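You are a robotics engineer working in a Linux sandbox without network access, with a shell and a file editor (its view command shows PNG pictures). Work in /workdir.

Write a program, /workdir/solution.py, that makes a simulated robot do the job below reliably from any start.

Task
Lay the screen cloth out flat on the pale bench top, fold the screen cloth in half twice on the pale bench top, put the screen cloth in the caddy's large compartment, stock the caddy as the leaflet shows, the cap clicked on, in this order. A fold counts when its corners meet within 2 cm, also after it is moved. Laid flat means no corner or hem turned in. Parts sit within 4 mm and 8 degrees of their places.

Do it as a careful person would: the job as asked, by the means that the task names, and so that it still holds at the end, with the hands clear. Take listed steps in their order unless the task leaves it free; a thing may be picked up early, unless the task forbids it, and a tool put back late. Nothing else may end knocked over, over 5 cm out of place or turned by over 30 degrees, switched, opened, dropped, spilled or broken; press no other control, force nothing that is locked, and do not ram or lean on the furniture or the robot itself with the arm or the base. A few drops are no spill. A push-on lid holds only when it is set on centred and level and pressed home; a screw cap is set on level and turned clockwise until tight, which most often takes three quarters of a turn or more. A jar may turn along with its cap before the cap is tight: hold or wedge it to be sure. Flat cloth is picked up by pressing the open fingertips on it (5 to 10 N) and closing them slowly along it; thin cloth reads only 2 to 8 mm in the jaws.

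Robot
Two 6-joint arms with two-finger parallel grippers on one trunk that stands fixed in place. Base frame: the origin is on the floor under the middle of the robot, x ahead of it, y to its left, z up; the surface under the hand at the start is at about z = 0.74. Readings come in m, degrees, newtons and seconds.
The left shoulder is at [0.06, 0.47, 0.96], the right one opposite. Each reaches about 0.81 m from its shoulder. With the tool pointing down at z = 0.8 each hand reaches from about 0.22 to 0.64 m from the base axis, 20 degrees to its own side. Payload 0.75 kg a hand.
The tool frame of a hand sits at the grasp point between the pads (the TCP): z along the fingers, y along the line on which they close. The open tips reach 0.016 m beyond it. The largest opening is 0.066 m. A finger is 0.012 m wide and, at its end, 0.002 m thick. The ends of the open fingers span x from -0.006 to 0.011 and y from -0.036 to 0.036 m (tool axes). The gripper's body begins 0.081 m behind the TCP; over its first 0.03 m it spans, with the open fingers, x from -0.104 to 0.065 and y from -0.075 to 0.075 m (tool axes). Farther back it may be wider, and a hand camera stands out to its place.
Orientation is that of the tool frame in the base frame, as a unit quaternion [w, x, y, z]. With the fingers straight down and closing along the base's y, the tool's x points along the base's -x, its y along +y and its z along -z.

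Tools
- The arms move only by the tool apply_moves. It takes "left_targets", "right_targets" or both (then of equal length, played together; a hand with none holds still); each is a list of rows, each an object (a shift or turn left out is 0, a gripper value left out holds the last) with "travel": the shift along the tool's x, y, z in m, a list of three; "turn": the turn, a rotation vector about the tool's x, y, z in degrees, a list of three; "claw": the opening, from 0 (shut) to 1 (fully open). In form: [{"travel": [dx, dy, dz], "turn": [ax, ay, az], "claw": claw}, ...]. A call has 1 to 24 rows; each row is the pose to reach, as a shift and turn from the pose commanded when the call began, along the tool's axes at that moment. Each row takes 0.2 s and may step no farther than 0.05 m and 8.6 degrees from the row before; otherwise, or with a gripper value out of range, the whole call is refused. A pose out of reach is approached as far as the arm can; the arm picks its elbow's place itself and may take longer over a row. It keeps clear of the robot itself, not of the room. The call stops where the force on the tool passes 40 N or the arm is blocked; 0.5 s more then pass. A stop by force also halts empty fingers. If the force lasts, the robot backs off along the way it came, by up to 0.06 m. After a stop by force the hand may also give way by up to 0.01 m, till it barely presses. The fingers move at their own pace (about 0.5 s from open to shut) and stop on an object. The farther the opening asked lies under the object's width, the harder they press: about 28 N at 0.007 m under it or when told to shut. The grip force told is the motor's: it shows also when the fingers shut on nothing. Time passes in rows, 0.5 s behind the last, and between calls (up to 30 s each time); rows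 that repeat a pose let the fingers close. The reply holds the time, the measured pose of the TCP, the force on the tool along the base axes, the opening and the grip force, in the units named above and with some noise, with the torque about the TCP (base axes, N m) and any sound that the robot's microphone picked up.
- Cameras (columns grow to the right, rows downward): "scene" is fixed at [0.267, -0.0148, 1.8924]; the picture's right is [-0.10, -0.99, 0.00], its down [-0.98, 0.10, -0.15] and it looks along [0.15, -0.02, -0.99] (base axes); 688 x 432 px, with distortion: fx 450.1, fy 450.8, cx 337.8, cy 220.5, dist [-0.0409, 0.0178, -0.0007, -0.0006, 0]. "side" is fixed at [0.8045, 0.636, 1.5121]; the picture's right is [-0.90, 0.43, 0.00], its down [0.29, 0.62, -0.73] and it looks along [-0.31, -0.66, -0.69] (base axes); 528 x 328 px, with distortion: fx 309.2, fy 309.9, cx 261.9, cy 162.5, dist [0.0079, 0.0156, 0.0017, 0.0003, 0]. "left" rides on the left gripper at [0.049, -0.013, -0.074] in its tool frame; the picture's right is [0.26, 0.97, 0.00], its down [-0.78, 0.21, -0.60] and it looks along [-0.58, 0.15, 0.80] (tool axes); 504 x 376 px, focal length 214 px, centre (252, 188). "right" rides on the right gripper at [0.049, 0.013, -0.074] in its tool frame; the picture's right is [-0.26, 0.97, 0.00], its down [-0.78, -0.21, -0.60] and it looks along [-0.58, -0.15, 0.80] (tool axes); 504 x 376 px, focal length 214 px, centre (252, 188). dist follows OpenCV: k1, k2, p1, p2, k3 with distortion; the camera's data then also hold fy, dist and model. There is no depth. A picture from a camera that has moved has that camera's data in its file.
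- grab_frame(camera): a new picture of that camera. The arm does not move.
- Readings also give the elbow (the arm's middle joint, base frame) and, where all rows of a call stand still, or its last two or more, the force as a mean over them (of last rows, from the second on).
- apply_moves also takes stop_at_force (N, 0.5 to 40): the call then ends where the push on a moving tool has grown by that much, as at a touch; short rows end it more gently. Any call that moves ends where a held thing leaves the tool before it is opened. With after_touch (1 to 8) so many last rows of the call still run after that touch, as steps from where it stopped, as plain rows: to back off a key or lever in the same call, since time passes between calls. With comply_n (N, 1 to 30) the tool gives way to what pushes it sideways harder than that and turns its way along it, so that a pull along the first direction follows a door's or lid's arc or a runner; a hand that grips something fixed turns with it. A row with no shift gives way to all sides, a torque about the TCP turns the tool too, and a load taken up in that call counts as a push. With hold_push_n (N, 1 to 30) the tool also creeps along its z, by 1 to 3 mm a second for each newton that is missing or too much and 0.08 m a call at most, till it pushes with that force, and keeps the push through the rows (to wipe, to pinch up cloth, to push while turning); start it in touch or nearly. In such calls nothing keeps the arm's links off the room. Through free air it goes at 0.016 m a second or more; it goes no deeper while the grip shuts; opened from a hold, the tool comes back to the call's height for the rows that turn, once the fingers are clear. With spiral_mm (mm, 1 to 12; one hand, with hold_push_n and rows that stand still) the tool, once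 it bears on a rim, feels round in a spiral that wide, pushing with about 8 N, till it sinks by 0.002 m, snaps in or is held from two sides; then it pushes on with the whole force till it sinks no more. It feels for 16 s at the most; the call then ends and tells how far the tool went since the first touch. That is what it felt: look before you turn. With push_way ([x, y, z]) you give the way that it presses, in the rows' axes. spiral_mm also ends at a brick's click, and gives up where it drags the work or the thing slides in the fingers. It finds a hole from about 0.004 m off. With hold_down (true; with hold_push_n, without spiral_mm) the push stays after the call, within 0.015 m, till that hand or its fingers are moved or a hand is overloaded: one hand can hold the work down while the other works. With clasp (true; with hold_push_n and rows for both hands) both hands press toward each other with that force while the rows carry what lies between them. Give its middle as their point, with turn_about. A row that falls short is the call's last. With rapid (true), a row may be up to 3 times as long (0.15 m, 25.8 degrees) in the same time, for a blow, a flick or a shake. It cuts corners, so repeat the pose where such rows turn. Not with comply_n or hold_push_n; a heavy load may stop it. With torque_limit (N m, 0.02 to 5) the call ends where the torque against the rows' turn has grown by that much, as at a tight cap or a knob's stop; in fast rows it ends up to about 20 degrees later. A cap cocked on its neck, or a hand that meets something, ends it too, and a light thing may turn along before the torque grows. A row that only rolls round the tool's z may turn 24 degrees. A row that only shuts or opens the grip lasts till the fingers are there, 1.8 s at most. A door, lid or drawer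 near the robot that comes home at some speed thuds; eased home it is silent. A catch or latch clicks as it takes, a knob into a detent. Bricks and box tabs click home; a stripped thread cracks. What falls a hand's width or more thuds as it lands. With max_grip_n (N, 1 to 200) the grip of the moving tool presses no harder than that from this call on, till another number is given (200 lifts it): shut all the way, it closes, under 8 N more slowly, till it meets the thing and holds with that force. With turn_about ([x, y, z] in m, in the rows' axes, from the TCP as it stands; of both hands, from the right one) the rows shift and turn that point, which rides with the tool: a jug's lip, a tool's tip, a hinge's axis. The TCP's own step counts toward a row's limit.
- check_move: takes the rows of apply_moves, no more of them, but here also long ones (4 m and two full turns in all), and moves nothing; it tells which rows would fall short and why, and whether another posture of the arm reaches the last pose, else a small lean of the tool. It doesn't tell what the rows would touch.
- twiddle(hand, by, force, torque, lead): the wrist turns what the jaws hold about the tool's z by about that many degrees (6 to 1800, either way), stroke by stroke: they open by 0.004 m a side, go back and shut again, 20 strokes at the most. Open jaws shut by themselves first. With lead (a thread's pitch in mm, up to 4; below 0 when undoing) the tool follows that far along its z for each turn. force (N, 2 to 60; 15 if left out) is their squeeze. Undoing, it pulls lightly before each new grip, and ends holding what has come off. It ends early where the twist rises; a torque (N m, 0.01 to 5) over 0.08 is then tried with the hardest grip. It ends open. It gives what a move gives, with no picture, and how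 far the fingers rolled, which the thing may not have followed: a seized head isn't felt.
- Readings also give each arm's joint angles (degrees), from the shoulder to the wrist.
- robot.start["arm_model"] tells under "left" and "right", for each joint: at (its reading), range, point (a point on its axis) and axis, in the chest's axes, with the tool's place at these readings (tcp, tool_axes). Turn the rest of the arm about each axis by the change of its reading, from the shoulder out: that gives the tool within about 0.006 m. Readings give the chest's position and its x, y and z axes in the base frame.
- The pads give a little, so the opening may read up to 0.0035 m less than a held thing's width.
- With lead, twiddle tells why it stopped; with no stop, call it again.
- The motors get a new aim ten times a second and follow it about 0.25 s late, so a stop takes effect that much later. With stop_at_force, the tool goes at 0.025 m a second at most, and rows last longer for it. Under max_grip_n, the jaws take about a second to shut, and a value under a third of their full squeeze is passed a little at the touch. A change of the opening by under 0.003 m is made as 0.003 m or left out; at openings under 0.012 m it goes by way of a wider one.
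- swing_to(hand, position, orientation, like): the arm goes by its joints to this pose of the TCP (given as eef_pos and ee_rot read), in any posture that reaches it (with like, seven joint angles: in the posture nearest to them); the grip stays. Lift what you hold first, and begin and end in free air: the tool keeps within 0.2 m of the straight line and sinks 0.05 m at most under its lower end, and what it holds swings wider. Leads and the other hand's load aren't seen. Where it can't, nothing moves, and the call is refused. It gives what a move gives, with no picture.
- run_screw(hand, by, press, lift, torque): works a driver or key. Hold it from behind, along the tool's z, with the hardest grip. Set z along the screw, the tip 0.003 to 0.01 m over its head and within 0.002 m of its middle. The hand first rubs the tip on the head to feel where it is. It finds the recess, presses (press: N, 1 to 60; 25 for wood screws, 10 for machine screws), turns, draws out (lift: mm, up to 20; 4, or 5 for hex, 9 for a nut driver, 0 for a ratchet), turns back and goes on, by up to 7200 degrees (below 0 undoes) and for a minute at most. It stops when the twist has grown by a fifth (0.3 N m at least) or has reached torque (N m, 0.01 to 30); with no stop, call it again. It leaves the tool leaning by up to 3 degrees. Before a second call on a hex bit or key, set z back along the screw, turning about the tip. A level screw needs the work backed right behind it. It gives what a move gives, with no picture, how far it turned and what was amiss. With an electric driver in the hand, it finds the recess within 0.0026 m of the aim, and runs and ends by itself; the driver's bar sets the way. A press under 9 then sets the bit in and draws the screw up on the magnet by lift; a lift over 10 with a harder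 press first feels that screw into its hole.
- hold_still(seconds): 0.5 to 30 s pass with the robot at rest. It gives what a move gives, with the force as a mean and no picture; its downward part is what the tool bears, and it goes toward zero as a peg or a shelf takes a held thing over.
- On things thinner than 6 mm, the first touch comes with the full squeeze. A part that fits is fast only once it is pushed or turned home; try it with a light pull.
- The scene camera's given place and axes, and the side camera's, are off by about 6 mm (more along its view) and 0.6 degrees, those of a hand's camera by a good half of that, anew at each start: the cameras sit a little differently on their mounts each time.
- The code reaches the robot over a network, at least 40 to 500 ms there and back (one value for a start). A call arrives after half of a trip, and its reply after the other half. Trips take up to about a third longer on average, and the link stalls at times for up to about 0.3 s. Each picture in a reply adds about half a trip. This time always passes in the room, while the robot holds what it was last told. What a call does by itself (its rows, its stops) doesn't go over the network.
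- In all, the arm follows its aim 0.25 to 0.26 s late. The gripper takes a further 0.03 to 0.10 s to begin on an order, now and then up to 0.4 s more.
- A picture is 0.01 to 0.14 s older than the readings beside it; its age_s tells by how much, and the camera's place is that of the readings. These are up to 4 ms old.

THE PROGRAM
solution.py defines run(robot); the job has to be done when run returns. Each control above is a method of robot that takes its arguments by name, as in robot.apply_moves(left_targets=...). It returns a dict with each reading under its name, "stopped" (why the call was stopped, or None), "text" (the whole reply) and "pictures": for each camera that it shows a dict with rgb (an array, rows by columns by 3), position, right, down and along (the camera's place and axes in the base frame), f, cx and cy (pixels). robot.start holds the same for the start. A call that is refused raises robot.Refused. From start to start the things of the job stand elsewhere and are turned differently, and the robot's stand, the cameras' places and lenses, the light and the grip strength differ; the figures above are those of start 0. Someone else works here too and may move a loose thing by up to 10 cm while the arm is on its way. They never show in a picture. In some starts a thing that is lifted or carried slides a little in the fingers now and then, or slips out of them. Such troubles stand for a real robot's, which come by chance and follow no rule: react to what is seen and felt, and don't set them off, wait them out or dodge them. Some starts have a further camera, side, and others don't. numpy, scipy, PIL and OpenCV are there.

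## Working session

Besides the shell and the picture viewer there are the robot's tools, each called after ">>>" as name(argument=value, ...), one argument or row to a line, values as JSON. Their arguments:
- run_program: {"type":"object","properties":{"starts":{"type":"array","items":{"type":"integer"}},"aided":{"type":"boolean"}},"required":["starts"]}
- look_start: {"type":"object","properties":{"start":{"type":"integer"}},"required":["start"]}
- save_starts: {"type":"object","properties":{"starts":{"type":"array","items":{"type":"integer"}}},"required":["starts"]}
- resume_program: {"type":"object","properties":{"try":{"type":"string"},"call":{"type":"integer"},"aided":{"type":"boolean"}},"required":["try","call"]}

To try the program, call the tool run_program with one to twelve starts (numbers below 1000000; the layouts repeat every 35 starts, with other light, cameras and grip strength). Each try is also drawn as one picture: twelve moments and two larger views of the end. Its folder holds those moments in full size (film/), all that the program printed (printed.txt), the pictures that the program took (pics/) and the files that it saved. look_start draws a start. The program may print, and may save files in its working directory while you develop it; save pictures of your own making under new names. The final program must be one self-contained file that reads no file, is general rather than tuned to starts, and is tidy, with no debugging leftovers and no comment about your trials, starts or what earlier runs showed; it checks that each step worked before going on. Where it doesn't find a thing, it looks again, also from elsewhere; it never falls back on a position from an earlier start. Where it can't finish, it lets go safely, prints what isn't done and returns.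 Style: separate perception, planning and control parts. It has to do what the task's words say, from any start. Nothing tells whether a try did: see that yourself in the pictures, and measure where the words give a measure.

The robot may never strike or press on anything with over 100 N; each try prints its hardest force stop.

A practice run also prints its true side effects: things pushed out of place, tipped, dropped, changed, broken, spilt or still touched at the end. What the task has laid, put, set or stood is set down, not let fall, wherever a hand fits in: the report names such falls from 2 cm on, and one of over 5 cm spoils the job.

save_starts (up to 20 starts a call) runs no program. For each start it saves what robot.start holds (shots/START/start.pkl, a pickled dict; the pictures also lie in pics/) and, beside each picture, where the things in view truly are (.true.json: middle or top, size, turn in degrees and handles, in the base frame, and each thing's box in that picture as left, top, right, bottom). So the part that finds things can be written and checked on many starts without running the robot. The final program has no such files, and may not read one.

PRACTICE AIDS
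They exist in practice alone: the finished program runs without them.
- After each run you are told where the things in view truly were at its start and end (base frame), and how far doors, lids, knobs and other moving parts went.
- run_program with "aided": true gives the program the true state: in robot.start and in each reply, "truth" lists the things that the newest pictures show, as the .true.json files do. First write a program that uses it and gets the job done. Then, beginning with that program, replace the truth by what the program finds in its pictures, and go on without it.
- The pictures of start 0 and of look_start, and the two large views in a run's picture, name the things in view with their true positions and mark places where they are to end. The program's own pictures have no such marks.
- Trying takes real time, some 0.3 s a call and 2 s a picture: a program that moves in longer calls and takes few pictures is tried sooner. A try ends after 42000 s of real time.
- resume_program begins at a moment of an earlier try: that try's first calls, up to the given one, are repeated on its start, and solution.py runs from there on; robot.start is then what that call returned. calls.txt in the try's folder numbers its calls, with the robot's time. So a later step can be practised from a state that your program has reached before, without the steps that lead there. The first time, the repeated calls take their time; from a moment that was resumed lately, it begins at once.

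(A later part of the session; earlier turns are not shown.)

```bash
cd /workdir; cat src/34_plan_folds.py src/51_cloth_skills.py
```

```text
# ======================================================================================
# Planning: folding the cloth and taking it to the caddy
#
# For each fold both hands lift the cloth by the ends of the line on which it is to
# fold, so that the halves hang side by side, and lay it down trailing.
# ======================================================================================

FOLD_HANG, SPINE_HANG = 0.129, 0.126          # how far the cloth hangs below the fingertips in the first and the second fold
FOLD_OFFSET = 0.0015                          # of the grips from the middle: the half that comes to lie below falls short
RIDGE_LIFT = 0.015                            # how high the doubled cloth is drawn, so that it rises in a ridge,
RIDGE_DRAWS = (0.035, 0.026)                  # and how far
RIDGE_SKEW = 2.5                              # degrees by which it is drawn aslant: the ridge tends to stray to the right
RIDGE_SPAN = 0.115                            # between the hands on that ridge
DOUBLED_SHAPE = [(0.045, 0.12), (0.02, 0.147), (-0.135, 0.147), (-0.135, -0.147), (0.02, -0.147), (0.045, -0.12)]      # with room to draw it
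SCOOP_WIDTHS = np.linspace(0.05, 0, 11)
# Stations of the hand that draws the folded cloth: how far to the left of the compartment's middle, how high, how far rolled
UP_TO_CADDY = [(0.23, 0.045, 45), (0.2, 0.013, 45)]
INTO_CADDY = [(0.11, 0.06, 45), (-0.03, 0.055, 45), (-0.058, 0.02, 32)]


def ways_about(best, ways):
    return {way: ((way - best) / 18) ** 2 for way in ways}


def drawing_out(hang):
    """Ways back from the end, and heights, along which a doubled cloth is drawn over the bench, taut, before it is lowered."""
    return [(hang + 0.095, hang + 0.012), (hang + 0.03, hang - 0.018), (0.088, hang - 0.034), (0.042, 0.058), (0.0, 0.012)]


def slipped_out(pose):
    return pose.shifted(-0.05 * pose.axes[:, 2])


def tipping_over(path, way, angle):
    """The path with the hand tipping over towards the heading way as it sinks, so that the fold in its fingers lies down."""
    shares = [np.clip((BENCH_Z + 0.1 - pose.tip[2]) / 0.08, 0, 1) for pose in path]
    turn = np.radians(angle) * np.r_[direction(way + 90), 0]
    return [Pose.with_tip(pose.tip, turn_matrix(share * turn) @ pose.axes) for pose, share in zip(path, shares)]


def tipped_far(errors, paths, way, solids):
    """The paths with each hand tipping over as far as it can."""
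    for side in SIDES[::-1]:
        for angle in range(45, 0, -5):
            option = {**paths, side: tipping_over(paths[side], way, angle)}
            whole = {hand: [*path, path[-1], slipped_out(path[-1])] for hand, path in option.items()}
            if all(reach_left(errors[side], pose) > 1 for pose in whole[side]) and paths_clear(whole, solids):
                paths = option
                log('tipped', side, angle)  #D
                break
    return paths


def plan_hang_and_lay(errors, bench, grips, lifted, trail, tilts=(0, 0)):
    """Paths that raise the cloth by two pinches, lifted so high already, and lay it down on a trail; and their heading."""
    key, twists = bar_between(grips, lifted)
    top = np.r_[key[:2], BENCH_Z + trail.steps[0][1] + 0.033, key[3:]]
    rising = bar_paths(errors, [key, top], twists, tilts)
    if paths_clear(rising, bench.solids()) and (lay := plan_bar_lay(errors, bench, top, twists, trail, tilts)):
        laying = tipped_far(errors, *lay, bench.solids())
        return {side: rising[side] + laying[side] for side in SIDES}, lay[1]
    return None


def second_fold_strain(bench, ends, way):
    """What it costs the hands to get at the line of the second fold, if the first is laid down at these places."""
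    left, right = (lean_to_reach(side, at_height(ends - back * direction(way), BENCH_Z)) for side, back in zip(SIDES, (0, 0.085)))
    room = np.min([solid.beside(ends + 0.09 * direction(way)) for solid in TRUNK + bench.standing()], axis=0)
    return sum(np.maximum(excess, 0) ** 2 for excess in ((left - 8) / 6, (right + 5) / 5, (0.11 - room) / 0.01))


def plan_first_fold(errors, bench):
    """Pinches at the two ends of a middle line of the flat cloth, paths that lay it down doubled, and their heading.
    It is laid aslant, so that both hands can get at the line of the second fold."""
    frame, options = bench.cloth.frame(), []
    middles = (frame + np.roll(frame, 1, 0)) / 2
    for ends in middles[[[0, 2], [2, 0], [1, 3], [3, 1]]]:
        along = unit(ends[1] - ends[0])
        line = ends + FOLD_OFFSET * direction(heading(along) + 90)
        spots = [Spot(end + 0.014 * way, heading(along), 0, 0.04) for end, way in zip(line, (along, -along))]
        options += itertools.islice(pinch_pairs(errors, spots, bench.solids()), 4)
    trail = Trail(drawing_out(FOLD_HANG), DOUBLED_SHAPE, ways_about(145, range(130, 171, 8)), partial(second_fold_strain, bench))
    for grips in sorted(options, key=lambda grips: sum(grip.cost for grip in grips.values())):
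        if lay := plan_hang_and_lay(errors, bench, grips, 0.035, trail):
            return grips, *lay
    return None


def beside_ridge(errors, grip):
    """From where the right hand comes to the ridge, past the left one."""
    return replace(grip, place=grip.place + 0.12 * direction(grip.yaw - 90)).hovering(errors)


def spine_grips(errors, bench, fold, inward):
    """The ways to take the line of the second fold, best first: the left hand's pinch by the first fold,
    and both hands' grips on the ridge that it has drawn. The hands lean apart to make room."""
    yaw, solids = heading(inward) + RIDGE_SKEW, bench.solids()
    for draw, roll, tilt in itertools.product(RIDGE_DRAWS, (0, -10), (30, 35, 25, 40, 45)):
        first = Pinch(fold + 0.015 * inward + FOLD_OFFSET * direction(yaw + 90), yaw, tilt, 0.046)
        drawn = first.place - draw * direction(yaw)
        grips = {"left": replace(first, place=drawn), "right": Pinch(drawn + RIDGE_SPAN * direction(yaw), yaw, tilt - 37, 0.04, roll=roll)}
        if (first.possible(errors["left"], solids) and all(grip.possible(errors[side], solids) for side, grip in grips.items())
                and transit({"left": grips["left"].above(RIDGE_LIFT), "right": stowed("right")},
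                            {"right": beside_ridge(errors["right"], grips["right"])}, 0.25)):
            yield first, grips


def plan_second_fold(errors, bench):
    """The left hand's pinch, both hands' grips on the ridge, paths that lay the cloth down with its spine
    towards the caddy, and their heading."""
    near = bench.corner[0] + 0.18, max(bench.caddy.middle[1] + 0.29, -0.08)
    trail = Trail(drawing_out(SPINE_HANG), sheet_shape(0.125, 0.135), ways_about(-100, range(-131, -90, 8)),
                  lambda ends, _: (length(ends - near) / 0.08) ** 2)
    for first, grips in spine_grips(errors, bench, *bench.cloth.side_facing(bench.fold_faces)):
        if lay := plan_hang_and_lay(errors, bench, grips, RIDGE_LIFT, trail, [grip.tilt for grip in grips.values()]):
            log('F2 plan', mm(first.place), round(first.yaw), [g.tilt for g in grips.values()], [mm(p[-1].tip[:2]) for p in lay[0].values()], lay[1])  #D
            return first, grips, *lay
    return None


def slanted(place, height, way, roll):
    """The key for a hand that draws the cloth towards the heading way, rolled so that its fingers point back along it."""
    return [*place, BENCH_Z + height, way + 90, 0, -roll]


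def plan_spine_draw(errors, bench, stations, tries):
    """The poses in which the closing fingers take the middle of the spine, the lower one sliding under it, and a path
    that draws the cloth through the stations. It never hangs free, and the drag evens out its layers."""
    middle, inward = bench.cloth.side_facing(bench.fold_faces)
    spine, way, box = middle - bench.cloth.depth(middle)[0] * inward, heading(-inward), bench.compartment()
    for roll in (45, 40, 35, 30, 25):
        closing = [slanted(spine + (0.024 + 0.005 * min(tries, 2) - out) * inward, max(0.003 + up, 0.007), way, roll)
                   for out, up in np.outer(SCOOP_WIDTHS / 2, direction(roll))]
        keys = [slanted(box.place((0, across)), height, box.yaw - 90, min(roll, most)) for across, height, most in stations]
        paths = [hand_path(errors, rows) for rows in (closing, filled_in([closing[-1], slanted(spine, 0.05, way, roll), *keys]))]
        if all(paths_clear({errors.side: path}, bench.solids(), 0.002) for path in paths):
            log('carry plan', mm(spine), round(way), roll)  #D
            return paths
    return None


def open_corner(bench):
    """Where the four corners of the twice folded cloth meet."""
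    return bench.cloth.corner_towards(direction(heading(bench.fold_faces) + 135))[0]


# ======================================================================================
# Control: pinching, stretching and laying the cloth
# ======================================================================================

CLOTH_HELD = 0.0009               # shut fingers read less than this when they are empty
FOUR_LAYERS = 0.0024              # and more than this with the twice folded cloth between them
BUNCHED = 0.0062                  # more than this, and the layers do not lie side by side
LET_GO = 0.032                    # at a smaller opening the cloth clings to the fingers


def follow(rig, paths, **options):
    """Follow paths with hands that hold the cloth."""
    stopped = rig.play(paths, **options)["stopped"]
    if stopped or any(rig.arms[side].width < CLOTH_HELD for side in paths):
        raise Mishap(f"the cloth is not in the fingers, or the hand was stopped: {stopped}")


def close_slowly(rig, grips, undo=False):
    """Shut the fingers, or open them again, over rows that all but stand still, so that they move at the rows' pace."""
    rows = max(8, round(max(grip.opening for grip in grips.values()) / 0.0055))
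    if rig.play({side: [rig.arms[side].goal.shifted(UP * 0.0002 * (row % 2)) for row in range(rows + 3)] for side in grips},
                {side: np.linspace(grip.opening, 0, rows + 1)[::-1 if undo else 1][1:] for side, grip in grips.items()})["stopped"]:
        raise Mishap("the fingers were stopped")


def check_hold(rig, sides, least=CLOTH_HELD):
    log('hold', [rig.arms[side].width for side in sides])  #D
    if any(rig.arms[side].width < least for side in sides):
        raise Mishap("the fingers have not caught the cloth")


def bear_down(rig, sides, depth, steady=False):
    """Press on the bench by aiming about so far below where it holds the fingertips up; less far where the arm is stiffer.
    They then tend to slide away from the shoulder; to keep them steady, the aim also comes nearer."""
    reach = {side: (rig.arms[side].goal.tip - SHOULDER[side]) * [1, 1, 0] for side in sides}
    give = {side: np.clip((length(way) / 0.58) ** 2, 0.55, 1.15) for side, way in reach.items()}
    down = {side: -UP - steady * np.clip((length(way) - 0.3) / 0.38, 0, 0.8) * unit(way) for side, way in reach.items()}
    for _ in range(3):
        lacks = {side: depth * give[side] - rig.arms[side].held_up for side in sides}
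        if max(lacks.values()) < 0.002:
            return
        if rig.play({side: [rig.arms[side].goal.shifted(down[side] * lack * share) for share in (0.4, 0.8, 1, 1)] for side, lack in lacks.items()})["stopped"]:
            break
        log('bear', {s: (mm(a.pose.tip - a.goal.tip), mm(a.pose.tip[2] - BENCH_Z), a.force.round().tolist()) for s, a in rig.arms.items() if s in sides})  #D
    raise Mishap("the fingers do not bear on the bench as they should")


def lift_off(rig, sides, height=0.035):
    rig.glide({side: rig.arms[side].goal.shifted(UP * (height + rig.arms[side].held_up)) for side in sides}, 0.1)


def come_down(rig, grips, heights=(0.012, 0.007, 0.003, 0.001)):
    """Bring the hands over the places of some pinches, and down till they all but touch."""
    rig.stow(*(side for side in SIDES if side not in grips))
    rig.travel({side: grip.hovering(rig.arms[side].errors) for side, grip in grips.items()}, openings={side: grip.opening for side, grip in grips.items()})
    stopped = rig.glide({side: grip.above(0.018) for side, grip in grips.items()}, 0.2, max_grip_n=200)["stopped"]
    if stopped or any(length(rig.arms[side].pose.tip - rig.arms[side].goal.tip) > 0.012 for side in grips):
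        raise Mishap("a hand met something on its way to the cloth")
    rig.play({side: [grip.above(height) for height in heights] for side, grip in grips.items()})


def pinch(rig, grips, lift=0.035, least=CLOTH_HELD, most=FULL_OPENING, steady=False):
    """Press the open fingertips on the cloth, close them slowly, and lift a little, if they have caught the right amount.
    A hand that has missed the cloth before may have touched it with one finger only: it is rolled a little, each way in turn."""
    come_down(rig, {side: replace(grip, roll=(0, 2.5, -2.5)[rig.arms[side].misses % 3]) for side, grip in grips.items()})
    bear_down(rig, grips, 0.009 + 0.004 * any(rig.arms[side].misses for side in grips), steady)
    close_slowly(rig, grips)
    log('pinched', {side: (mm(grip.place), round(grip.yaw), grip.tilt, rig.arms[side].width, mm(rig.arms[side].pose.tip - grip.above(0).tip), round(float(rig.arms[side].force[2])), rig.arms[side].misses) for side, grip in grips.items()})  #D
    arms = [rig.arms[side] for side in grips]
    for arm in arms:
        arm.misses = 0 if least <= arm.width <= most else arm.misses + 1
    if any(arm.misses for arm in arms):
        close_slowly(rig, grips, undo=True)
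        lift_off(rig, grips)
        raise Mishap("the fingers have not caught the cloth")
    lift_off(rig, grips, lift)
    check_hold(rig, grips)


def draw_ridge(rig, side, first, drawn, choosy):
    """Pinch both layers of the doubled cloth by its fold and draw them, so that a ridge rises behind the fingers."""
    least, most = (FOUR_LAYERS + 0.0003, BUNCHED) if choosy else (CLOTH_HELD, FULL_OPENING)
    pinch(rig, {side: first}, RIDGE_LIFT, least, most, steady=True)
    if rig.arms[side].width < least:
        rig.move(side, first.above(0.003), speed=0.06)
        release(rig, [side])
        raise Mishap("a layer has slipped out of the fingers")
    rig.move(side, drawn.above(RIDGE_LIFT), speed=0.06)


def take_ridge(rig, side, grip):
    """Close the fingers on the ridge that the other hand has drawn."""
    rig.travel({side: beside_ridge(rig.errors[side], grip)}, openings={side: grip.opening})
    rig.move(side, grip.above(0.06))
    film(rig, "ridge", [side, "side"])  #D
    rig.move(side, grip.above(0.01), speed=0.08)
    close_slowly(rig, {side: grip})
    if rig.arms[side].width > BUNCHED + 0.001:
        log('REGRIP', rig.arms[side].width)  #D
        close_slowly(rig, {side: grip}, undo=True)
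        film(rig, "ridge", [side])  #D
        rig.move(side, grip.above(0.007), speed=0.08)
        close_slowly(rig, {side: grip})
    check_hold(rig, SIDES)


def scoop(rig, side, poses):
    """Take the folded cloth by its spine with a slanted hand, going through these poses as the fingers close."""
    rig.fetch(side, poses[0].shifted(UP * 0.14), SCOOP_WIDTHS[0])
    rig.move(side, poses[0].shifted(UP * 0.017))
    rig.play({side: [poses[0].shifted(UP * height) for height in (0.009, 0.004, 0.001, 0)] + poses + poses[-1:] * 2},
             {side: np.r_[[SCOOP_WIDTHS[0]] * 4, SCOOP_WIDTHS]})
    arm = rig.arms[side]
    arm.misses = arm.misses + 1 if arm.width < FOUR_LAYERS else 0
    film(rig, "scoop", [side, "side"])  #D
    check_hold(rig, [side], FOUR_LAYERS)


def stretch(rig, key, twists):
    """Draw the hands apart till the cloth between them is taut; give the bar's key then."""
    gap = lambda: length(rig.arms["left"].pose.tip - rig.arms["right"].pose.tip)
    while key[4] < 0.42:
        wider = key + [0, 0, 0, 0, 0.014]
        paths = bar_paths(rig.errors, [key, wider], twists)
        if paths is None:
            break
        follow(rig, paths)
        key = wider
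        if key[4] - gap() > 0.006:
            break
    log('taut', mm(gap()), mm(key[4]), [rig.arms[side].width for side in SIDES])  #D
    return np.r_[key[:4], gap() - 0.002]


def draw_along(rig, presses, shifts):
    """Press on the cloth at two places and shift them: apart, to take out the pleats between, or both the same way."""
    come_down(rig, presses)
    bear_down(rig, presses, 0.007)
    goals = {side: rig.arms[side].goal for side in shifts}
    rig.play({side: straight(goal, goal.shifted(np.r_[shifts[side], 0]), count=12) for side, goal in goals.items()})
    log('swept', {s: (a.width, mm(a.goal.tip[:2]), mm(a.pose.tip - a.goal.tip), a.force.round().tolist()) for s, a in rig.arms.items()})  #D
    lift_off(rig, shifts)


def stroke(rig, side, start, poses, openings):
    come_down(rig, {side: start})
    bear_down(rig, [side], 0.007, steady=True)
    sunk = rig.arms[side].goal.tip - start.above(0).tip
    rig.play({side: [pose.shifted(sunk) for pose in poses]}, {side: openings})
    film(rig, 'stroke', [side])  #D
    lift_off(rig, [side])


def release(rig, sides):
    """Let go of the cloth and lift the hands clear of it; give the places where they were."""
    places = np.array([rig.arms[side].pose.tip[:2] for side in sides])
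    if any(rig.arms[side].opening < LET_GO for side in sides):
        rig.grip({side: LET_GO for side in sides}, rows=2)
    rig.glide({side: rig.arms[side].goal.shifted(UP * 0.05) for side in sides}, speed=0.12)
    return places


def slip_out(rig, sides):
    """Let go with slanted hands: draw the lower fingers out from under the cloth before lifting them."""
    rig.grip({side: LET_GO for side in sides}, rows=2)
    rig.glide({side: slipped_out(rig.arms[side].goal) for side in sides}, speed=0.12)


def put_down_anyhow(rig, bench):
    """After a mishap, lower whatever of the cloth is still held on to the bench and let go."""
    for side in SIDES:
        if not rig.arms[side].in_step:
            rig.resume(side)
    held = [side for side in SIDES if rig.arms[side].opening < 0.01 and rig.arms[side].width > CLOTH_HELD]
    if len(held) == 1 and rig.arms[held[0]].pose.tip[2] > SAFE_Z:
        arm = rig.arms[held[0]]
        rig.stow(*(side for side in SIDES if side not in held))
        rig.travel({arm.side: over_work_area(arm.errors, bench, arm.pose.tip[2])})
        rig.move(arm.side, over_work_area(arm.errors, bench, BENCH_Z + 0.05))
    elif held:
        rig.glide({side: rig.arms[side].goal.shifted(UP * min(BENCH_Z + 0.05 - rig.arms[side].goal.tip[2], 0)) for side in held})
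    rig.grip({side: 0.05 for side in SIDES}, rows=2)
```

```bash
cd /workdir; cat src/22_cloth_view.py; cat dev/a80.py dev/a68.py
```

```text
# ======================================================================================
# Perception: the cloth's outline
# ======================================================================================

CLOTH_SIDE = 0.294
CLOTH_Z = BENCH_Z + 0.002
CURL, TUCK = 0.004, 0.02          # the leeway for a corner that curls, and for one that is turned in
SHADOW = 0.3                      # the logarithm of how much darker the cloth is under a corner that is turned over


def yellowness(view):
    """How much less blue than the bench top each warm pixel is: 0 on the wood, up to 0.6 on the cloth."""
    if "yellow" not in view.cache:
        tint = tints(view)
        warm = (tint[..., 0] > -0.16) & (tint[..., 0] < 0.24) & (tint[..., 2] > -1.3)
        view.cache["yellow"] = (1 - np.exp(-tint[..., 1])) * warm
    return view.cache["yellow"]


def cloth_mask(view, grid, z=CLOTH_Z):
    """The cloth on a map. Its sheen makes some folds pale, so the border is set by the yellow next to it."""
    yellow = remap(yellowness(view), grid.pixels(view, z))
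    pixel = (view.pose.place[2] - z) / view.focal[0] / grid.cell
    rough = yellow > 0.13
    mask = shrink(rough, 2.2 * pixel) | (rough & (yellow > 0.5 * cv2.dilate(yellow, disc(2.5 * pixel))))
    return grow(shrink(mask, 0.002 / grid.cell), 0.002 / grid.cell), yellow


def polygon_area(points):
    x, y = points.T
    return 0.5 * float(x @ np.roll(y, -1) - y @ np.roll(x, -1))


def resampled(ring, step):
    """Evenly spaced points along a closed line."""
    ring = np.vstack([ring, ring[:1]])
    way = np.r_[0, np.cumsum(length(np.diff(ring, axis=0)))]
    marks = np.linspace(0, way[-1], max(int(way[-1] / step), 8), endpoint=False)
    return np.stack([np.interp(marks, way, ring[:, k]) for k in range(2)], -1)


def crossing(*lines):
    """Where the straight lines through two sets of points meet."""
    normals = np.array([np.linalg.svd(points - points.mean(0))[2][1] for points in lines])
    return np.linalg.lstsq(normals, [normal @ points.mean(0) for normal, points in zip(normals, lines)], rcond=None)[0]


class Outline:
    """The cloth's outline on the bench, anticlockwise."""
    STEP = 0.002

    def __init__(self, points):
        self.points = resampled(points if polygon_area(points) > 0 else points[::-1], self.STEP)
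        self.area = polygon_area(self.points)
        self.share = self.area / CLOTH_SIDE ** 2
        moments = cv2.moments(self.points.astype(np.float32) * 1000)
        self.middle = np.array([moments["m10"], moments["m01"]]) / moments["m00"] / 1000

    def along(self, index, way):
        """The point so far along the outline from the point with that index."""
        return self.points[(index + int(round(way / self.STEP))) % len(self.points)]

    def depth(self, points):
        """How far inside the outline each point lies; negative outside."""
        ring = (self.points * 1000).astype(np.float32)
        return np.array([cv2.pointPolygonTest(ring, (float(x), float(y)), True)
                         for x, y in np.atleast_2d(points)[:, :2] * 1000]) / 1000

    def angles(self, span):
        """The inner angle at each point, between the points span before and behind it."""
        index = np.arange(len(self.points))
        back, ahead = self.along(index, -span) - self.points, self.along(index, span) - self.points
        return np.degrees(np.arctan2(ahead[:, 0] * back[:, 1] - ahead[:, 1] * back[:, 0], (back * ahead).sum(1))) % 360

    def tips(self, span=0.03, widest=135):
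        """The indices of the outline's sharp points, sharpest first."""
        angles, reach = self.angles(span), int(span / self.STEP)
        around_each = np.min([np.roll(angles, shift) for shift in range(-reach, reach + 1)], axis=0)
        return sorted(np.flatnonzero((angles <= around_each) & (angles < widest)), key=lambda i: angles[i])

    def outward(self, index, span=0.03):
        """The direction in which the outline points at a tip, or faces on an edge."""
        chord = unit(self.points[index] - self.along(index, -span)) + unit(self.along(index, span) - self.points[index])
        return unit([chord[1], -chord[0]])

    def bulge(self, first, second):
        """How far the outline strays from the straight line between two of its points, on the straighter side."""
        low, high = sorted((first, second))
        along = unit(self.points[high] - self.points[low])
        off = abs((self.points - self.points[low]) @ [-along[1], along[0]])
        return float(min(off[low:high + 1].max(), np.r_[off[high:], off[:low + 1]].max()))

    def corners(self):
        """The indices of the four points that lie farthest into the corners of the smallest box round the outline."""
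        angle = cv2.minAreaRect(self.points.astype(np.float32) * 1000)[2]
        return [int((self.points @ direction(angle + 45 + 90 * k)).argmax()) for k in range(4)]

    def box(self):
        """The width and the length of the smallest box round the outline."""
        return np.sort(cv2.minAreaRect(self.points.astype(np.float32) * 1000)[1]) / 1000

    def spread(self, way):
        """How widely the outline is spread in a direction."""
        return float(np.std(self.points @ way))

    def stretch(self, index, first, last):
        """The points from so far to so far along the outline from the point with that index."""
        return self.points[(index + np.arange(int(first / self.STEP), int(last / self.STEP) + 1)) % len(self.points)]

    def full_corner(self, index, near=0.035, far=0.09):
        """Where the straight stretches of outline before and behind a corner would meet."""
        return crossing(self.stretch(index, -far, -near), self.stretch(index, near, far))

    def frame(self):
        """The corners of the four straight lines through the middles of the sides."""
        corners, count = self.corners(), len(self.points)
        spans = [(after - index) % count * self.STEP for index, after in zip(corners, np.roll(corners, -1))]
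        sides = [self.stretch(index, 0.17 * span, 0.83 * span) for index, span in zip(corners, spans)]
        return np.array([crossing(sides[k - 1], sides[k]) for k in range(4)])

    def weave(self):
        """The ends of five lines from side to side, in each of the two directions of the weave."""
        frame, lines = self.frame(), []
        for a, b, c, d in (frame, np.roll(frame, 1, 0)):
            for ends in np.linspace([a, d], [b, c], 11)[1::2]:
                lines.append(ends + self.depth(ends)[:, None] * unit(ends - ends[::-1]))
        return np.reshape(lines, (2, 5, 2, 2))

    def side_facing(self, way):
        """The middle of the side that faces a direction, and the way in from there."""
        frame = self.frame()
        sides = [((frame[k] + frame[k - 1]) / 2, direction(heading(frame[k] - frame[k - 1]) + 90)) for k in range(4)]
        return min(sides, key=lambda side: side[1] @ way)

    def full_corners(self):
        return np.array([self.full_corner(index) for index in self.corners()])

    def corner_towards(self, way):
        """The corner that lies farthest in a direction, and by how much the cloth falls short of it."""
        corner = max(self.full_corners(), key=lambda corner: corner @ way)
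        return corner, -self.depth(corner)[0]

    def sides(self):
        """The lengths of the sides between those corners, and how far the outline strays from each."""
        corners = self.corners()
        pairs = list(zip(corners, corners[1:] + corners[:1]))
        return np.array([(length(self.points[a] - self.points[b]), self.bulge(a, b)) for a, b in pairs]).T


def lies_flat(cloth, leeway=0.0):
    """Whether the outline is that of the whole square, with all its hems out and its corners short by the leeway at most."""
    corners = cloth.full_corners()
    return (cloth.share > 0.93 and length(corners - np.roll(corners, 1, 0)).min() > CLOTH_SIDE - 0.017
            and cloth.depth(corners).min() > -0.0085 - leeway and cloth.sides()[1].max() < 0.012 + leeway)


def lies_folded(cloth, folds, leeway=0.0):
    """Whether the outline is that of the square folded in half so often; a layer that is out of line widens or skews it."""
    size, corners = np.array([CLOTH_SIDE / 2, CLOTH_SIDE / folds]), cloth.full_corners()
    sides = np.sort(length(corners - np.roll(corners, 1, 0))) - np.repeat(size, 2)
    diagonal = length(corners[:2] - corners[2:]).max() - length(size)
    most = (0.009, 0.0085)[folds - 1] + leeway
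    return (-0.014 - leeway < sides.min() and sides.max() < most and -0.004 - leeway < diagonal < most - 0.0005
            and cloth.depth(corners).min() > -most - 0.0025 and abs(cloth.share * 2 ** folds - 1) < 0.076 / folds + 8 * leeway)


def see_cloth(view, floor_at, z=CLOTH_Z):
    """The outline of the largest yellow patch on the bench, or None."""
    grid = Grid(np.array([0.1, -0.75]), np.array([0.9, 0.65]), 0.001)
    mask, yellow = cloth_mask(view, grid, z)
    patches = [patch for patch in blobs(mask, smallest=6000)
               if np.percentile(yellow[patch], 90) > 0.25 and (floor_at(grid.xy[patch]) > 0).mean() > 0.6]
    if not patches:
        return None
    ring = max(cv2.findContours(patches[0].astype(np.uint8), cv2.RETR_EXTERNAL, cv2.CHAIN_APPROX_NONE)[0], key=len)
    return Outline(grid.place(ring[:, 0, ::-1].astype(float)))


def slant(camera, place, way):
    """How far a camera's line of sight to a place on the cloth runs towards a heading for each metre that it falls."""
    return (place - camera[:2]) @ direction(way) / (camera[2] - CLOTH_Z)


@dataclass
class Curl:
    """How a corner of the cloth lies. One that is tucked under is neither pointed nor shaded."""
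    rise: float = 0.0           # above the bench
    pointed: bool = False       # it stands up with its tip
    shaded: bool = False        # its tip leans back over the cloth


def see_curl(views, corner, way):
    """The more aslant of two views shows a corner that stands up as jutting out farther towards a heading."""
    along, across = np.mgrid[-0.04:0.05:0.0005, -0.036:0.036:0.001]
    places = at_height(corner + np.dstack([along, across]) @ rot_z(way)[:2, :2].T, CLOTH_Z)
    cloths = [blobs((sample(yellowness(view), view.project(places)) > 0.15) | (along < -0.035))[0] for view in views]
    edges = np.where(cloths, along, along[0]).max(1)
    juts = edges.max(1)
    slants = [slant(view.pose.place, corner + jut * direction(way), way) for view, jut in zip(views, juts)]
    beside = edges[1].take(edges[1].argmax() + np.array([-16, 16]), mode="clip")
    light = sample(tints(views[1])[..., 2], views[1].project(places))[shrink(cloths[1], 1.5) & (np.hypot(along, across) < 0.042)]
    return Curl(0.003 + (juts[1] - juts[0]) / (slants[1] - slants[0]), beside.max() < juts[1] - 0.011, np.median(light) - light.min() > SHADOW)
import glob,re,sys,os,numpy as np,cv2
from PIL import Image
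I=[]
for run in sys.argv[1:]:
  for d in sorted(glob.glob('/workdir/runs/%s_start*'%run)):
    L=open(d+'/log.txt').read().split('\n'); lay=None
    for l in L:
        if 'LAYERS' in l: lay=l
        if 'STEP make' in l or 'STEP lay' in l or 'DID s' in l or 'DID d' in l or 'DID k' in l: lay=None
        m=re.match(r'\[(\d+) t\d+\] RISE',l)
        if m and lay:
            print(d[14:],l[:70],lay.split('LAYERS')[1][:70]); f=d+'/s%03d_peek.jpg'%int(m[1])
            im=np.array(Image.open(f)); cv2.putText(im,d[14:]+' '+m[1]+' '+re.search(r'max \d+',lay)[0],(3,14),0,.5,(0,0,255),1); I.append(im)
I=I[:12]; I+=[0*I[0]]*(-len(I)%3); Image.fromarray(np.vstack([np.hstack(I[k:k+3]) for k in range(0,len(I),3)])).save('/workdir/view/a.png')
from a66 import *
import inspect
src=inspect.getsource(see_curl).replace('np.median(light) - light.min() > SHADOW','np.median(light) - light.min()'); exec(src)
R=[]
for run in sys.argv[1:]:
    for f in sorted(glob.glob('/workdir/runs/%s_start*/p[0-9]*.pkl'%run)):
        d=pickle.load(open(f,'rb')); o=Outline(d['outline']); lack=-o.depth(d['corner'])[0]
        if o.share<0.8 or 'screen cloth' not in d['truth'] or 'sview' not in d: continue
        C=np.array(d['truth']['screen cloth']['own_corners']); c=C[length(C[:,:2]-d['corner']).argmin()]; way=heading(d['out'])
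        s=see_curl((mk(d['sview']),mk(d['view'])),d['corner'],way); loc=(c[:2]-d['corner'])@rot_z(way)[:2,:2]
        if lack>0.0085 or s.shaded>0.25: R.append((s.shaded,'%-22s dark %.2f rise %3.0f %s | z %2.0f in %4.0f across %4.0f lack %.0f'%(f[14:-4],s.shaded,1000*s.rise,'P' if s.pointed else '-',1000*c[2]-740,-1000*loc[0],1000*loc[1],1000*lack)))
for r in sorted(R): print(r[1])
```

```bash
cd /workdir; cat src/63_cloth_jobs.py; cat dev/a66.py | head -30; cat dev/dbg.py; cat dev/t12.py
```

```text
# ======================================================================================
# The job: the cloth
# ======================================================================================

FLAT_RISE, FOLDED_RISE = 0.009, 0.0135        # how far a corner may stand above the bench
PATIENCE = 13000                              # seconds after which the cloth is not spread out again


def hang_up(rig, bench, grips):
    """Lift the cloth by two pinches and pull it taut. Give the bar's key, the hands' twists and the ways to lay it down:
    it has to trail on the side of the hands on which it lay, or else the hem between them would be turned in."""
    paths, key = raising_bar(rig.errors, bench, grips)
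    start, twists = bar_between(grips)
    beyond = (bench.cloth.middle - start[:2]) @ direction(start[3] + 90)
    pinch(rig, grips)
    follow(rig, paths)
    key = stretch(rig, key, twists)
    clog('hang')  #D
    return key, twists, TOWARDS if key[4] < 0.33 and beyond > 0 else AWAY


def needed(plan):
    if plan is None:
        raise Mishap("the hands have no way to do that with the cloth")
    return plan


def stretch_and_lay(rig, bench, grips):
    """Hang the cloth up by two tips and lay it down; give the places where it was let go."""
    key, twists, ways = hang_up(rig, bench, grips)
    hang = 0.26 if abs(key[4] - HEM_GAP) < 0.03 else 0.21 if key[4] > 0.33 else 0.29
    follow(rig, needed(plan_bar_lay(rig.errors, bench, key, twists, Trail(paying_out(hang), sheet_shape(key[4], hang), ways)))[0])
    log('DID shallow', 'towards' if ways is TOWARDS else 'away', 'gap %.0f' % (1000 * key[4]))  #D
    return release(rig, SIDES)


def lay_smoothly(rig, bench, grips, last_held, turn_over):
    """Hang the cloth up by two pinches well inside a hem, and lay it down so that the flap beyond them falls outwards;
    or lay it down the other way, on its face."""
    hidden = np.clip(CLOTH_SIDE * (1 - bench.cloth.share), 0, 0.05)
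    held_before = (cdist([grip.place for grip in grips.values()], last_held) < 0.09).any(1).all()
    flap, hang = DEEP_INSET - DEEP_OPENING / 2 + (0.6 if held_before else 0.15) * hidden, CLOTH_SIDE - DEEP_INSET - DEEP_OPENING / 2
    key, twists, ways = hang_up(rig, bench, grips)
    if turn_over:
        trail = Trail(paying_out(hang), sheet_shape(key[4], hang), AWAY if ways is TOWARDS else TOWARDS)
    else:
        steps = np.subtract(paying_out(hang, flap + 0.017) + [(0, flap + 0.008)], [0.7 * flap, 0])
        trail = Trail([*steps, (0, 0.008)], sheet_shape(key[4], hang + 0.01, flap + 0.05), ways)
    follow(rig, needed(plan_bar_lay(rig.errors, bench, key, twists, trail))[0])
    log('DID', 'Flip' if turn_over else 'deep', 'towards' if ways is TOWARDS else 'away', 'gap %.0f flap %.0f' % (1000 * key[4], 1000 * flap))  #D
    return release(rig, SIDES)


def hang_and_lay(rig, grips, paths):
    pinch(rig, grips)
    follow(rig, paths)
    log('DID strip')  #D
    return release(rig, list(grips))


def pull_out_pleats(rig, bench):
    """Pull the cloth taut along its slack lines. A line that does not give ends in a hem that is turned in."""
    in_vain = []
    for _ in range(6):
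        before = bench.cloth
        if before.share < 0.55 or not (pull := plan_pull(rig.errors, bench, in_vain)):
            return
        draw_along(rig, *pull[1:])
        log('DID pull', mm(pull[0]))  #D
        look_at_cloth(rig, bench)
        along = unit(pull[0][1] - pull[0][0])
        if bench.cloth.spread(along) < before.spread(along) + 0.0006:
            in_vain.append(pull[0])


def peek(rig, bench, corner):
    """See how a corner lies, from close by."""
    if not (plan := plan_peek(rig.errors, bench, corner)):
        log('NO PEEK')  #D
        return Curl()
    side, yaw, above, below = plan
    rig.fetch(side, above, FULL_OPENING)
    rig.move(side, below)
    view = rig.look(side)
    rise_hook(rig, bench, view, corner, yaw, see_curl((bench.scene, view), corner, yaw))  #D
    rig.move(side, above)
    return see_curl((bench.scene, view), corner, yaw)


def stroke_corner(rig, bench, corner, strokes, gently=False):
    if plan := plan_stroke(rig.errors, bench, corner, STROKE_INSETS[strokes], 0.019 if gently else 0.012):
        stroke(rig, *plan)
        log('DID k', mm(corner), plan[0], round(plan[1].yaw), plan[1].tilt, strokes, gently)  #D
        look_at_cloth(rig, bench)
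    return bool(plan)


def stroke_corners(rig, bench):
    """Stroke the corners that stand up or lie turned over. One that is tucked under would only be made worse."""
    for way in bench.cloth.full_corners() - bench.cloth.middle:
        for strokes in range(len(STROKE_INSETS)):
            corner, lack = bench.cloth.corner_towards(way)
            if bench.cloth.share < 0.93 or lack > 0.03:
                break
            curl = peek(rig, bench, corner)
            stands = curl.rise > FLAT_RISE + 0.0015 * strokes and (curl.shaded or curl.pointed and lack < 0.0085)
            turned = curl.shaded and lack > 0.004 + 0.0015 * strokes
            if not (stands or turned) or not stroke_corner(rig, bench, corner, strokes, max(curl.rise, lack) < 0.014 and not strokes):
                break


def smooth(rig, bench):
    """Mend what can be mended without lifting the cloth."""
    pull_out_pleats(rig, bench)
    slide_clear(rig, bench)
    stroke_corners(rig, bench)


def slide_clear(rig, bench):
    """Draw a cloth that is all but flat off the bench's edge and off the things beside it."""
    for _ in range(2):
        if bench.cloth.share > 0.9 and not lies_clear(bench, 0.002) and (slide := plan_slide(rig.errors, bench)):
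            draw_along(rig, *slide[1:])
            log('DID slide')  #D
            look_at_cloth(rig, bench)


def lies_clear(bench, margin=-0.002):
    return room_at(bench, bench.cloth.points).min() > margin


def look_at_cloth(rig, bench):
    """See how the cloth lies. If it is not on the bench it may cling to a hand: open each over the bench and look again."""
    clear_room(rig, bench)
    for side in SIDES:
        if bench.cloth is None:
            rig.fetch(side, over_work_area(rig.arms[side].errors, bench, SAFE_Z + 0.15), rig.arms[side].opening)
            rig.move(side, over_work_area(rig.arms[side].errors, bench, BENCH_Z + 0.07))
            rig.grip({side: FULL_OPENING})
            clear_room(rig, bench)
    if bench.cloth is None:
        raise Trouble("the cloth cannot be found")
    csnap(bench.scene, bench, 'f%d' % next(SNAPS))  #D


def recover(rig, bench):
    put_down_anyhow(rig, bench)
    look_at_cloth(rig, bench)


@dataclass
class Progress:
    """How the spreading has gone of late."""
    last_held: np.ndarray       # places on the cloth that are not to be taken next
    mishaps: int = 0            # in a row; after four of them one hand tries it alone for a while
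    stalls: int = 0             # lays in a row after which the cloth was still doubled
    near_misses: int = 0        # lays in a row after which it was all but flat
    leeway: float = 0.0         # for its corners; it grows when they alone keep falling short

    def note_lay(self, held, cloth):
        self.last_held, self.mishaps = held, 0
        self.stalls = self.stalls + 1 if cloth.share < 0.55 else 0
        self.near_misses = self.near_misses % 2 + (cloth.share > 0.92 and not lies_flat(cloth, self.leeway))
        if lies_flat(cloth, TUCK) and not lies_flat(cloth, self.leeway):
            self.near_misses, self.leeway = 2, min(self.leeway + CURL / 4, CURL)

    def note_mishap(self, arms):
        self.mishaps = self.mishaps % 6 + 1
        if self.mishaps > 1:
            self.last_held = np.vstack([self.last_held, *(arm.pose.tip[:2] for arm in [arm for arm in arms if arm.misses] or arms)])


def closed_corners(bench):
    """The corners of a folded cloth's outline that are not corners of the cloth itself."""
    if bench.fold_faces is None:
        return np.zeros((0, 2))
    corners, quartered = bench.cloth.points[bench.cloth.corners()], bench.cloth.share < 0.33
    openness = corners @ direction(heading(bench.fold_faces) + (135 if quartered else 180))
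    return corners[np.argsort(openness)[:3 if quartered else 2]]


def spread_once(rig, bench, progress):
    """Lift the cloth and lay it down again, in the best way that it offers; give the places where it was let go.
    If it is all but flat and stays so, a corner is tucked under: then it is turned over, so that the corner can be stroked out."""
    held, tries, turn_over = progress.last_held, progress.mishaps, progress.near_misses == 2
    if tries < 4 and bench.cloth.share > 0.55 and (grips := plan_deep_hold(rig.errors, bench, held, tries)):
        held = lay_smoothly(rig, bench, grips, held, turn_over)
        look_at_cloth(rig, bench)
        if not turn_over:
            smooth(rig, bench)
        return held
    if tries < 4 and (grips := plan_two_hands(rig.errors, bench, held, 0.007 * (max(progress.stalls - 2, 0) % 4) + 0.005 * tries)):
        held = stretch_and_lay(rig, bench, grips)
    elif plan := plan_one_hand(rig.errors, bench, held, tries):
        held = hang_and_lay(rig, *plan)
    elif bench.berth < 0.15:
        bench.berth += 0.06
    else:
        raise Trouble("no hand can get at the cloth")
    look_at_cloth(rig, bench)
    if lies_flat(bench.cloth, TUCK) or bench.cloth.share > 0.88 and bench.cloth.depth(bench.cloth.frame()).min() > -0.011:
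        smooth(rig, bench)
    return held


def lay_flat(rig, bench):
    """Work on the cloth till it lies flat where the hands can fold it."""
    progress = Progress(closed_corners(bench))
    if bench.cloth.share > 0.8:
        smooth(rig, bench)
    while rig.reply["t"] < PATIENCE:
        try:
            if lies_flat(bench.cloth, progress.leeway) and lies_clear(bench) and plan_first_fold(rig.errors, bench):
                return
            progress.note_lay(spread_once(rig, bench, progress), bench.cloth)
        except Mishap as mishap:
            log('MISHAP', mishap)  #D
            progress.note_mishap(rig.arms.values())
            recover(rig, bench)
    raise Trouble("the work on the cloth takes too long")
from a23 import *
from PIL import Image
def mk(v):
    V=View.__new__(View); V.rgb=v['rgb']; V.pose=Pose(v['place'],v['axes']); V.focal=v['focal']; V.centre=v['centre']; V.distortion=v['dist']; V.cache={}; V.hidden=v['hidden']; V.joints=None; return V
def shadow(view,corner,way):
    along, across = np.mgrid[-0.04:0.03:0.001, -0.03:0.03:0.001]
    pixels = view.project(at_height(corner + np.dstack([along, across]) @ rot_z(way)[:2, :2].T, CLOTH_Z))
    cloth = blobs((sample(yellowness(view), pixels) > 0.15) | (along < -0.035))[0]
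    shade=sample(tints(view)[...,2],pixels); d=(np.median(shade[cloth])-shade)*shrink(cloth,1)
    k=np.unravel_index(d.argmax(),d.shape); return d.max(),across[k],along[k],pixels
if __name__=='__main__':
  R=[]
  for run in sys.argv[1:]:
    for f in sorted(glob.glob('/workdir/runs/%s_start*/p[0-9]*.pkl'%run)):
        d=pickle.load(open(f,'rb')); o=Outline(d['outline']); lack=-o.depth(d['corner'])[0]
        if o.share<0.8 or lack<0.0085 or 'screen cloth' not in d['truth']: continue
        C=np.array(d['truth']['screen cloth']['own_corners']); c=C[length(C[:,:2]-d['corner']).argmin()]; V=mk(d['view']); way=heading(d['out'])
        s=shadow(V,d['corner'],way); loc=(c[:2]-d['corner'])@rot_z(way)[:2,:2]
        im=cv2.resize(cv2.remap(V.rgb,s[3].astype(np.float32),None,cv2.INTER_CUBIC),None,fx=3,fy=3,interpolation=cv2.INTER_CUBIC)
        cv2.putText(im,'%.2f z%.0f l%.0f'%(s[0],1000*c[2]-740,1000*lack),(2,12),0,.45,(255,0,0)); cv2.circle(im,(int(90+3000*loc[1]),int(120+3000*loc[0])),3,(255,0,0)); cv2.circle(im,(int(90+3000*s[1]),int(120+3000*s[2])),2,(0,0,255))
        R.append((s[0],'%-22s dark %.2f at %4.0f %4.0f | z %2.0f in %4.0f across %4.0f lack %.0f'%(f[14:-4],s[0],1000*s[2],1000*s[1],1000*c[2]-740,-1000*loc[0],1000*loc[1],1000*lack),im))
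  R.sort(key=lambda r:r[0])
  for r in R: print(r[1])
  I=[r[2] for r in R]; I+=[0*I[0]]*(-len(I)%11); Image.fromarray(np.vstack([np.hstack(I[k:k+11]) for k in range(0,len(I),11)])).save('/workdir/view/a.png')
import pickle, time, os, traceback
from PIL import Image
np.set_printoptions(precision=4, suppress=True, linewidth=250)
T0=time.time(); NP=[0]; RIG=[None]; TRUTH={}
def mm(a): return np.round(1000*np.asarray(a,float),1).tolist()
def log(*a):
    r=RIG[0]
    with open('log.txt','a') as f: print('[%d t%.0f]'%(r.robot.n,r.reply['t']) if r else '',*a,file=f)
def thing(rig,name): return TRUTH.get(name)
def true_part(rig,part):
    t=TRUTH.get(part.name)
    return 'TRUE(%s foot %.1f tilt %s%s)'%(mm(t['centre'][:2]),1000*t['foot_top_z'][0],t['tilt'],'' if t['n']==rig.robot.n else ' old') if t else 'TRUE?'
def shot(view,tag,pieces=(),k=1):
    im=np.ascontiguousarray(np.clip(view.rgb,0,255).astype(np.uint8))
    for P,c in pieces: cv2.polylines(im,[cv2.convexHull((view.project(P).clip(-2000,2000)*16).astype(np.int32))],True,(255,0,255),1,cv2.LINE_AA,4)
    Image.fromarray(im).save('s%03d_%s.jpg'%(RIG[0].robot.n,tag),quality=92)
def pack(v): return dict(rgb=np.clip(v.rgb+0.5,0,255).astype(np.uint8),place=v.pose.place,axes=v.pose.axes,focal=v.focal,centre=v.centre,dist=v.distortion,hidden=v.hidden)
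def state(rig):
    return dict(scene=(rig.scene_pose.place,rig.scene_pose.axes),arms={s:dict(e=a.errors.values,cmd=(a.command.place,a.command.axes),aim=a.aim,way=a.way,trim=a.trim,opening=a.opening) for s,a in rig.arms.items()})
def load_state(rig,name):
    d=pickle.load(open(name,'rb')); rig.scene_pose=Pose(*d['scene'])
    for s,a in rig.arms.items():
        v=d['arms'][s]; a.errors.values=v['e']; a.command=Pose(*v['cmd']); a.aim=v['aim']; a.way=v['way']; a.trim=v['trim']; a.opening=v['opening']; a.in_step=True
    rig.robot.n=d['n']; return d
class Counted:
    def __init__(s,robot,base=0): s._r=robot; s.n=base; s.start=robot.start; s.Refused=robot.Refused; s.note(robot.start)
    def note(s,r):
        for t in r.get('truth') or []: TRUTH[t['name']]={**t,'n':s.n}
    def __getattr__(s,k):
        f=getattr(s._r,k)
        def g(**kw):
            r=f(**kw); s.n+=1; s.note(r); L=r['text'].split('\n'); i=[j for j,l in enumerate(L) if l.startswith('chest axes')]
            note=[l for l in L[i[0]+1:] if not l.startswith('stops so far')] if i else []
            if note or r.get('stopped'): log('NOTE',k,' | '.join(note)[:400],'STOPPED',r.get('stopped'),{a:b for a,b in r.items() if 'sound' in a or 'hear' in a})
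            return r
        return g
def begin(robot,path=None):
    rig=RIG[0]=Rig(Counted(robot))
    if path: rig.extra=load_state(rig,'/workdir/runs/'+path)
    return rig
def checkpoint(rig,name,**extra):
    rig.take(rig.robot.hold_still(seconds=0.5))
    pickle.dump({**state(rig),'n':rig.robot.n,**extra},open(name+'.pkl','wb')); log('CHECKPOINT',name,'real %.0f'%(time.time()-T0))
def top_view(view,marks=(),lo=(0.2,-0.6),hi=(0.75,0.5),cell=0.0015,outline=None):
    g=Grid(np.array(lo),np.array(hi),cell); im=np.clip(cv2.remap(view.rgb.astype(np.float32),g.pixels(view),None,cv2.INTER_CUBIC),0,255).astype(np.uint8)
    if outline is not None: cv2.polylines(im,[(g.index(outline.points)[:,::-1]*16).astype(np.int32)],True,(0,0,255),1,cv2.LINE_AA,4)
    for k,m in enumerate(marks):
        p=tuple(int(v) for v in g.index(np.array(m))[::-1]); cv2.circle(im,p,3,(255,0,0),1); cv2.putText(im,str(k),(p[0]+4,p[1]-4),0,.4,(255,0,0),1)
    return im
def top(rig,tag,view=None,extra=(),**kw):
    view=view or rig.look('scene'); c=TRUTH.get('screen cloth') or {}
    Image.fromarray(top_view(view,list(c.get('own_corners',[]))+list(extra),**kw)).save('s%03d_%s_top.jpg'%(rig.robot.n,tag),quality=92)
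    return view
def keep(view,tag,h=None):
    rig=RIG[0]; d=dict(view=pack(view),truth={k:v for k,v in TRUTH.items()},n=rig.robot.n)
    if h is not None:
        hand=h.arm.pose; g=h.held.carried(h.grip,hand)
        d.update(part=h.part.name,side=h.side,hand=(hand.place,hand.axes),guess=(g.foot,g.axis),width=h.arm.width,seated=[p.name for p in h.bench.seated],caddy=(h.bench.caddy.middle,h.bench.caddy.yaw))
    pickle.dump(d,open('k%03d_%s.pkl'%(rig.robot.n,tag),'wb'))
def tc():
    t=TRUTH.get('screen cloth'); return np.array(t['own_corners'])
def clog(tag):
    t=TRUTH.get('screen cloth')
    if t: C=tc(); log(tag,'corners',np.round(C*1000).astype(int).tolist(),'gaps',np.round(1000*length(C[:,None]-C[None])[np.triu_indices(4,1)]).astype(int).tolist(),'open',t['lies_open'],'top',t['top_z'],'' if t['n']==RIG[0].robot.n else 'old')
def csnap(scene,bench,tag,extra=()):
    rig=RIG[0]; o=bench.cloth; clog(tag)
    if o is None: return
    l,b=o.sides(); log(tag,'area %.3f'%(o.area/CLOTH_SIDE**2),'sides',mm(l),'bulge',mm(b),'miss',mm(-o.depth(o.full_corners())),'FLAT' if lies_flat(o) else '')
    top(rig,tag,scene,lo=bench.place(-0.02,1.04),hi=bench.place(0.46,0.08),cell=0.0016)
    pickle.dump(dict(view=pack(scene),outline=o.points,truth=dict(TRUTH),held=np.array(extra),corner=bench.corner,tray=(bench.tray.middle,bench.tray.yaw),caddy=(bench.caddy.middle,bench.caddy.yaw)),open('c%03d_%s.pkl'%(rig.robot.n,tag),'wb'))
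FILM=[]
def film(rig,tag,cams):
    if tag in FILM:
        for c in cams:
            try: shot(rig.look(c),tag+'_'+c[0])
            except rig.robot.Refused: pass
        clog(tag)
def rejoin(robot,path,n):
    rig=begin(robot,path); rig.robot.n=n
    for s in SIDES: rig.arms[s].lost_command(); rig.arms[s].opening=rig.arms[s].width; rig.resume(s)
    return rig
SNAPS=itertools.count()
def stage_hook(rig,bench,k): checkpoint(rig,'st%d_%d'%(k,rig.robot.n+1),faces=bench.fold_faces)
def layers(bench,order):
    C=tc()*1000; m,inw=bench.cloth.side_facing(bench.fold_faces); m=m*1000; rt=np.array([inw[1],-inw[0]])
    log('LAYERS u',np.round((C[order,:2]-m)@inw).astype(int),'v',np.round((C[order,:2]-m)@rt).astype(int),'z',np.round(C[order,2]-740).astype(int),'max %.0f'%length(C[:,None]-C[None]).max(),'top',TRUTH['screen cloth']['top_z'],'share %.2f'%(4*bench.cloth.share),mm(bench.cloth.box()))
def layer_order():
    C=tc(); r=np.argsort(C[:,1]); R=sorted(r[:2],key=lambda i:C[i,2]); L=sorted(r[2:],key=lambda i:C[i,2]); return [R[1],R[0],L[0],L[1]]
def mid_hook(bench): pass
USE_TRUTH=[False]
def rise_hook(rig,bench,view,corner,yaw,seen):
    shot(view,'peek'); z=None; i=None
    if 'screen cloth' in TRUTH:
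        C=tc(); m=length(C[:,:2]-corner)<0.06; z=C[m,2]-BENCH_Z; i=(corner-C[m,:2])@direction(yaw)
    log('RISE',mm(seen.rise),'true',None if z is None else mm(z),'pointed','%s%s'%('P' if seen.pointed else 'b','S' if seen.shaded else 'l'),'in',None if i is None else mm(i),'lack',mm(-bench.cloth.depth(corner)[0]),'yaw %.0f share %.2f'%(yaw,bench.cloth.share))
    pickle.dump(dict(view=pack(view),truth=dict(TRUTH),outline=bench.cloth.points,corner=corner,out=direction(yaw),scene=rig.scene_pose.place,sview=pack(bench.scene)),open('p%03d.pkl'%rig.robot.n,'wb'))

def lee(o): return round(1000*next((l for l in np.arange(-0.009,0.03,0.0005) if lies_folded(o,2,l)),0.099),1)
class Enough(Exception): pass
FILM+=['ridge']; CAP_T=2300
ORDER=[None]
def f1(rig,bench):
    grips=needed(plan_first_fold(rig.errors,bench))[0]; key,tw=bar_between(grips); F=tc()
    r=np.argsort(F[:,:2]@direction(key[3])); f=lambda i:F[i,:2]@direction(key[3]+90); o=sorted(r[:2],key=f)+sorted(r[2:],key=f)   # Lb Lt Rb Rt
    ORDER[0]=[o[3],o[2],o[0],o[1]]; log('FLATZ',mm(F[ORDER[0],2]-BENCH_Z),'bar',round(key[3])); fold_once(rig,bench)
def mid_hook(bench): layers(bench,ORDER[0]); LAST[0]=bench.cloth
def q(k):
    def g(bench):
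        if LAST[0] is not bench.cloth: layers(bench,ORDER[0])
        LAST[0]=bench.cloth; return OLD[k][2](bench)
    return g
OLD=list(CLOTH_STEPS); LAST=[None]
for k in (1,2,3,4): CLOTH_STEPS[k]=(OLD[k][0],f1 if k==1 else OLD[k][1],q(k))
_spread=spread_once
def spread_once(rig,*a):
    if rig.reply['t']>CAP_T: raise Enough()
    return _spread(rig,*a)
_handle=handle
def handle(rig,*a):
    if rig.reply['t']>CAP_T+400: raise Enough()
    return _handle(rig,*a)
def run(robot):
    rig=begin(robot)
    try:
        bench=find_bench(rig,get_ready(rig)); checkpoint(rig,'ready')
        for part in PARTS: search(rig,bench,part)
        put_cloth_away(rig,bench,[])
        if rig.reply['t']<1200: log('AGAIN'); put_cloth_away(rig,bench,[])
        stock_caddy(rig,bench); log('ALL STOCKED'); look_at_cloth(rig,bench); layers(bench,ORDER[0])
    except Exception: log(traceback.format_exc())
    log('real',time.time()-T0)
FILM+=['stroke']
def stroke(rig, side, start, poses, openings):
    come_down(rig, {side: start})
    bear_down(rig, [side], 0.007, steady=True)
    sunk = rig.arms[side].goal.tip - start.above(0).tip; log('pin off',mm(rig.arms[side].pose.tip-start.above(0).tip))
    rig.play({side: [pose.shifted(sunk) for pose in poses[:13]]}, {side: openings[:13]})
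    film(rig, 'stroke', [side])
    rig.play({side: [pose.shifted(sunk) for pose in poses[13:]]}, {side: openings[13:]})
    film(rig, 'stroke', [side])
    lift_off(rig, [side])
```

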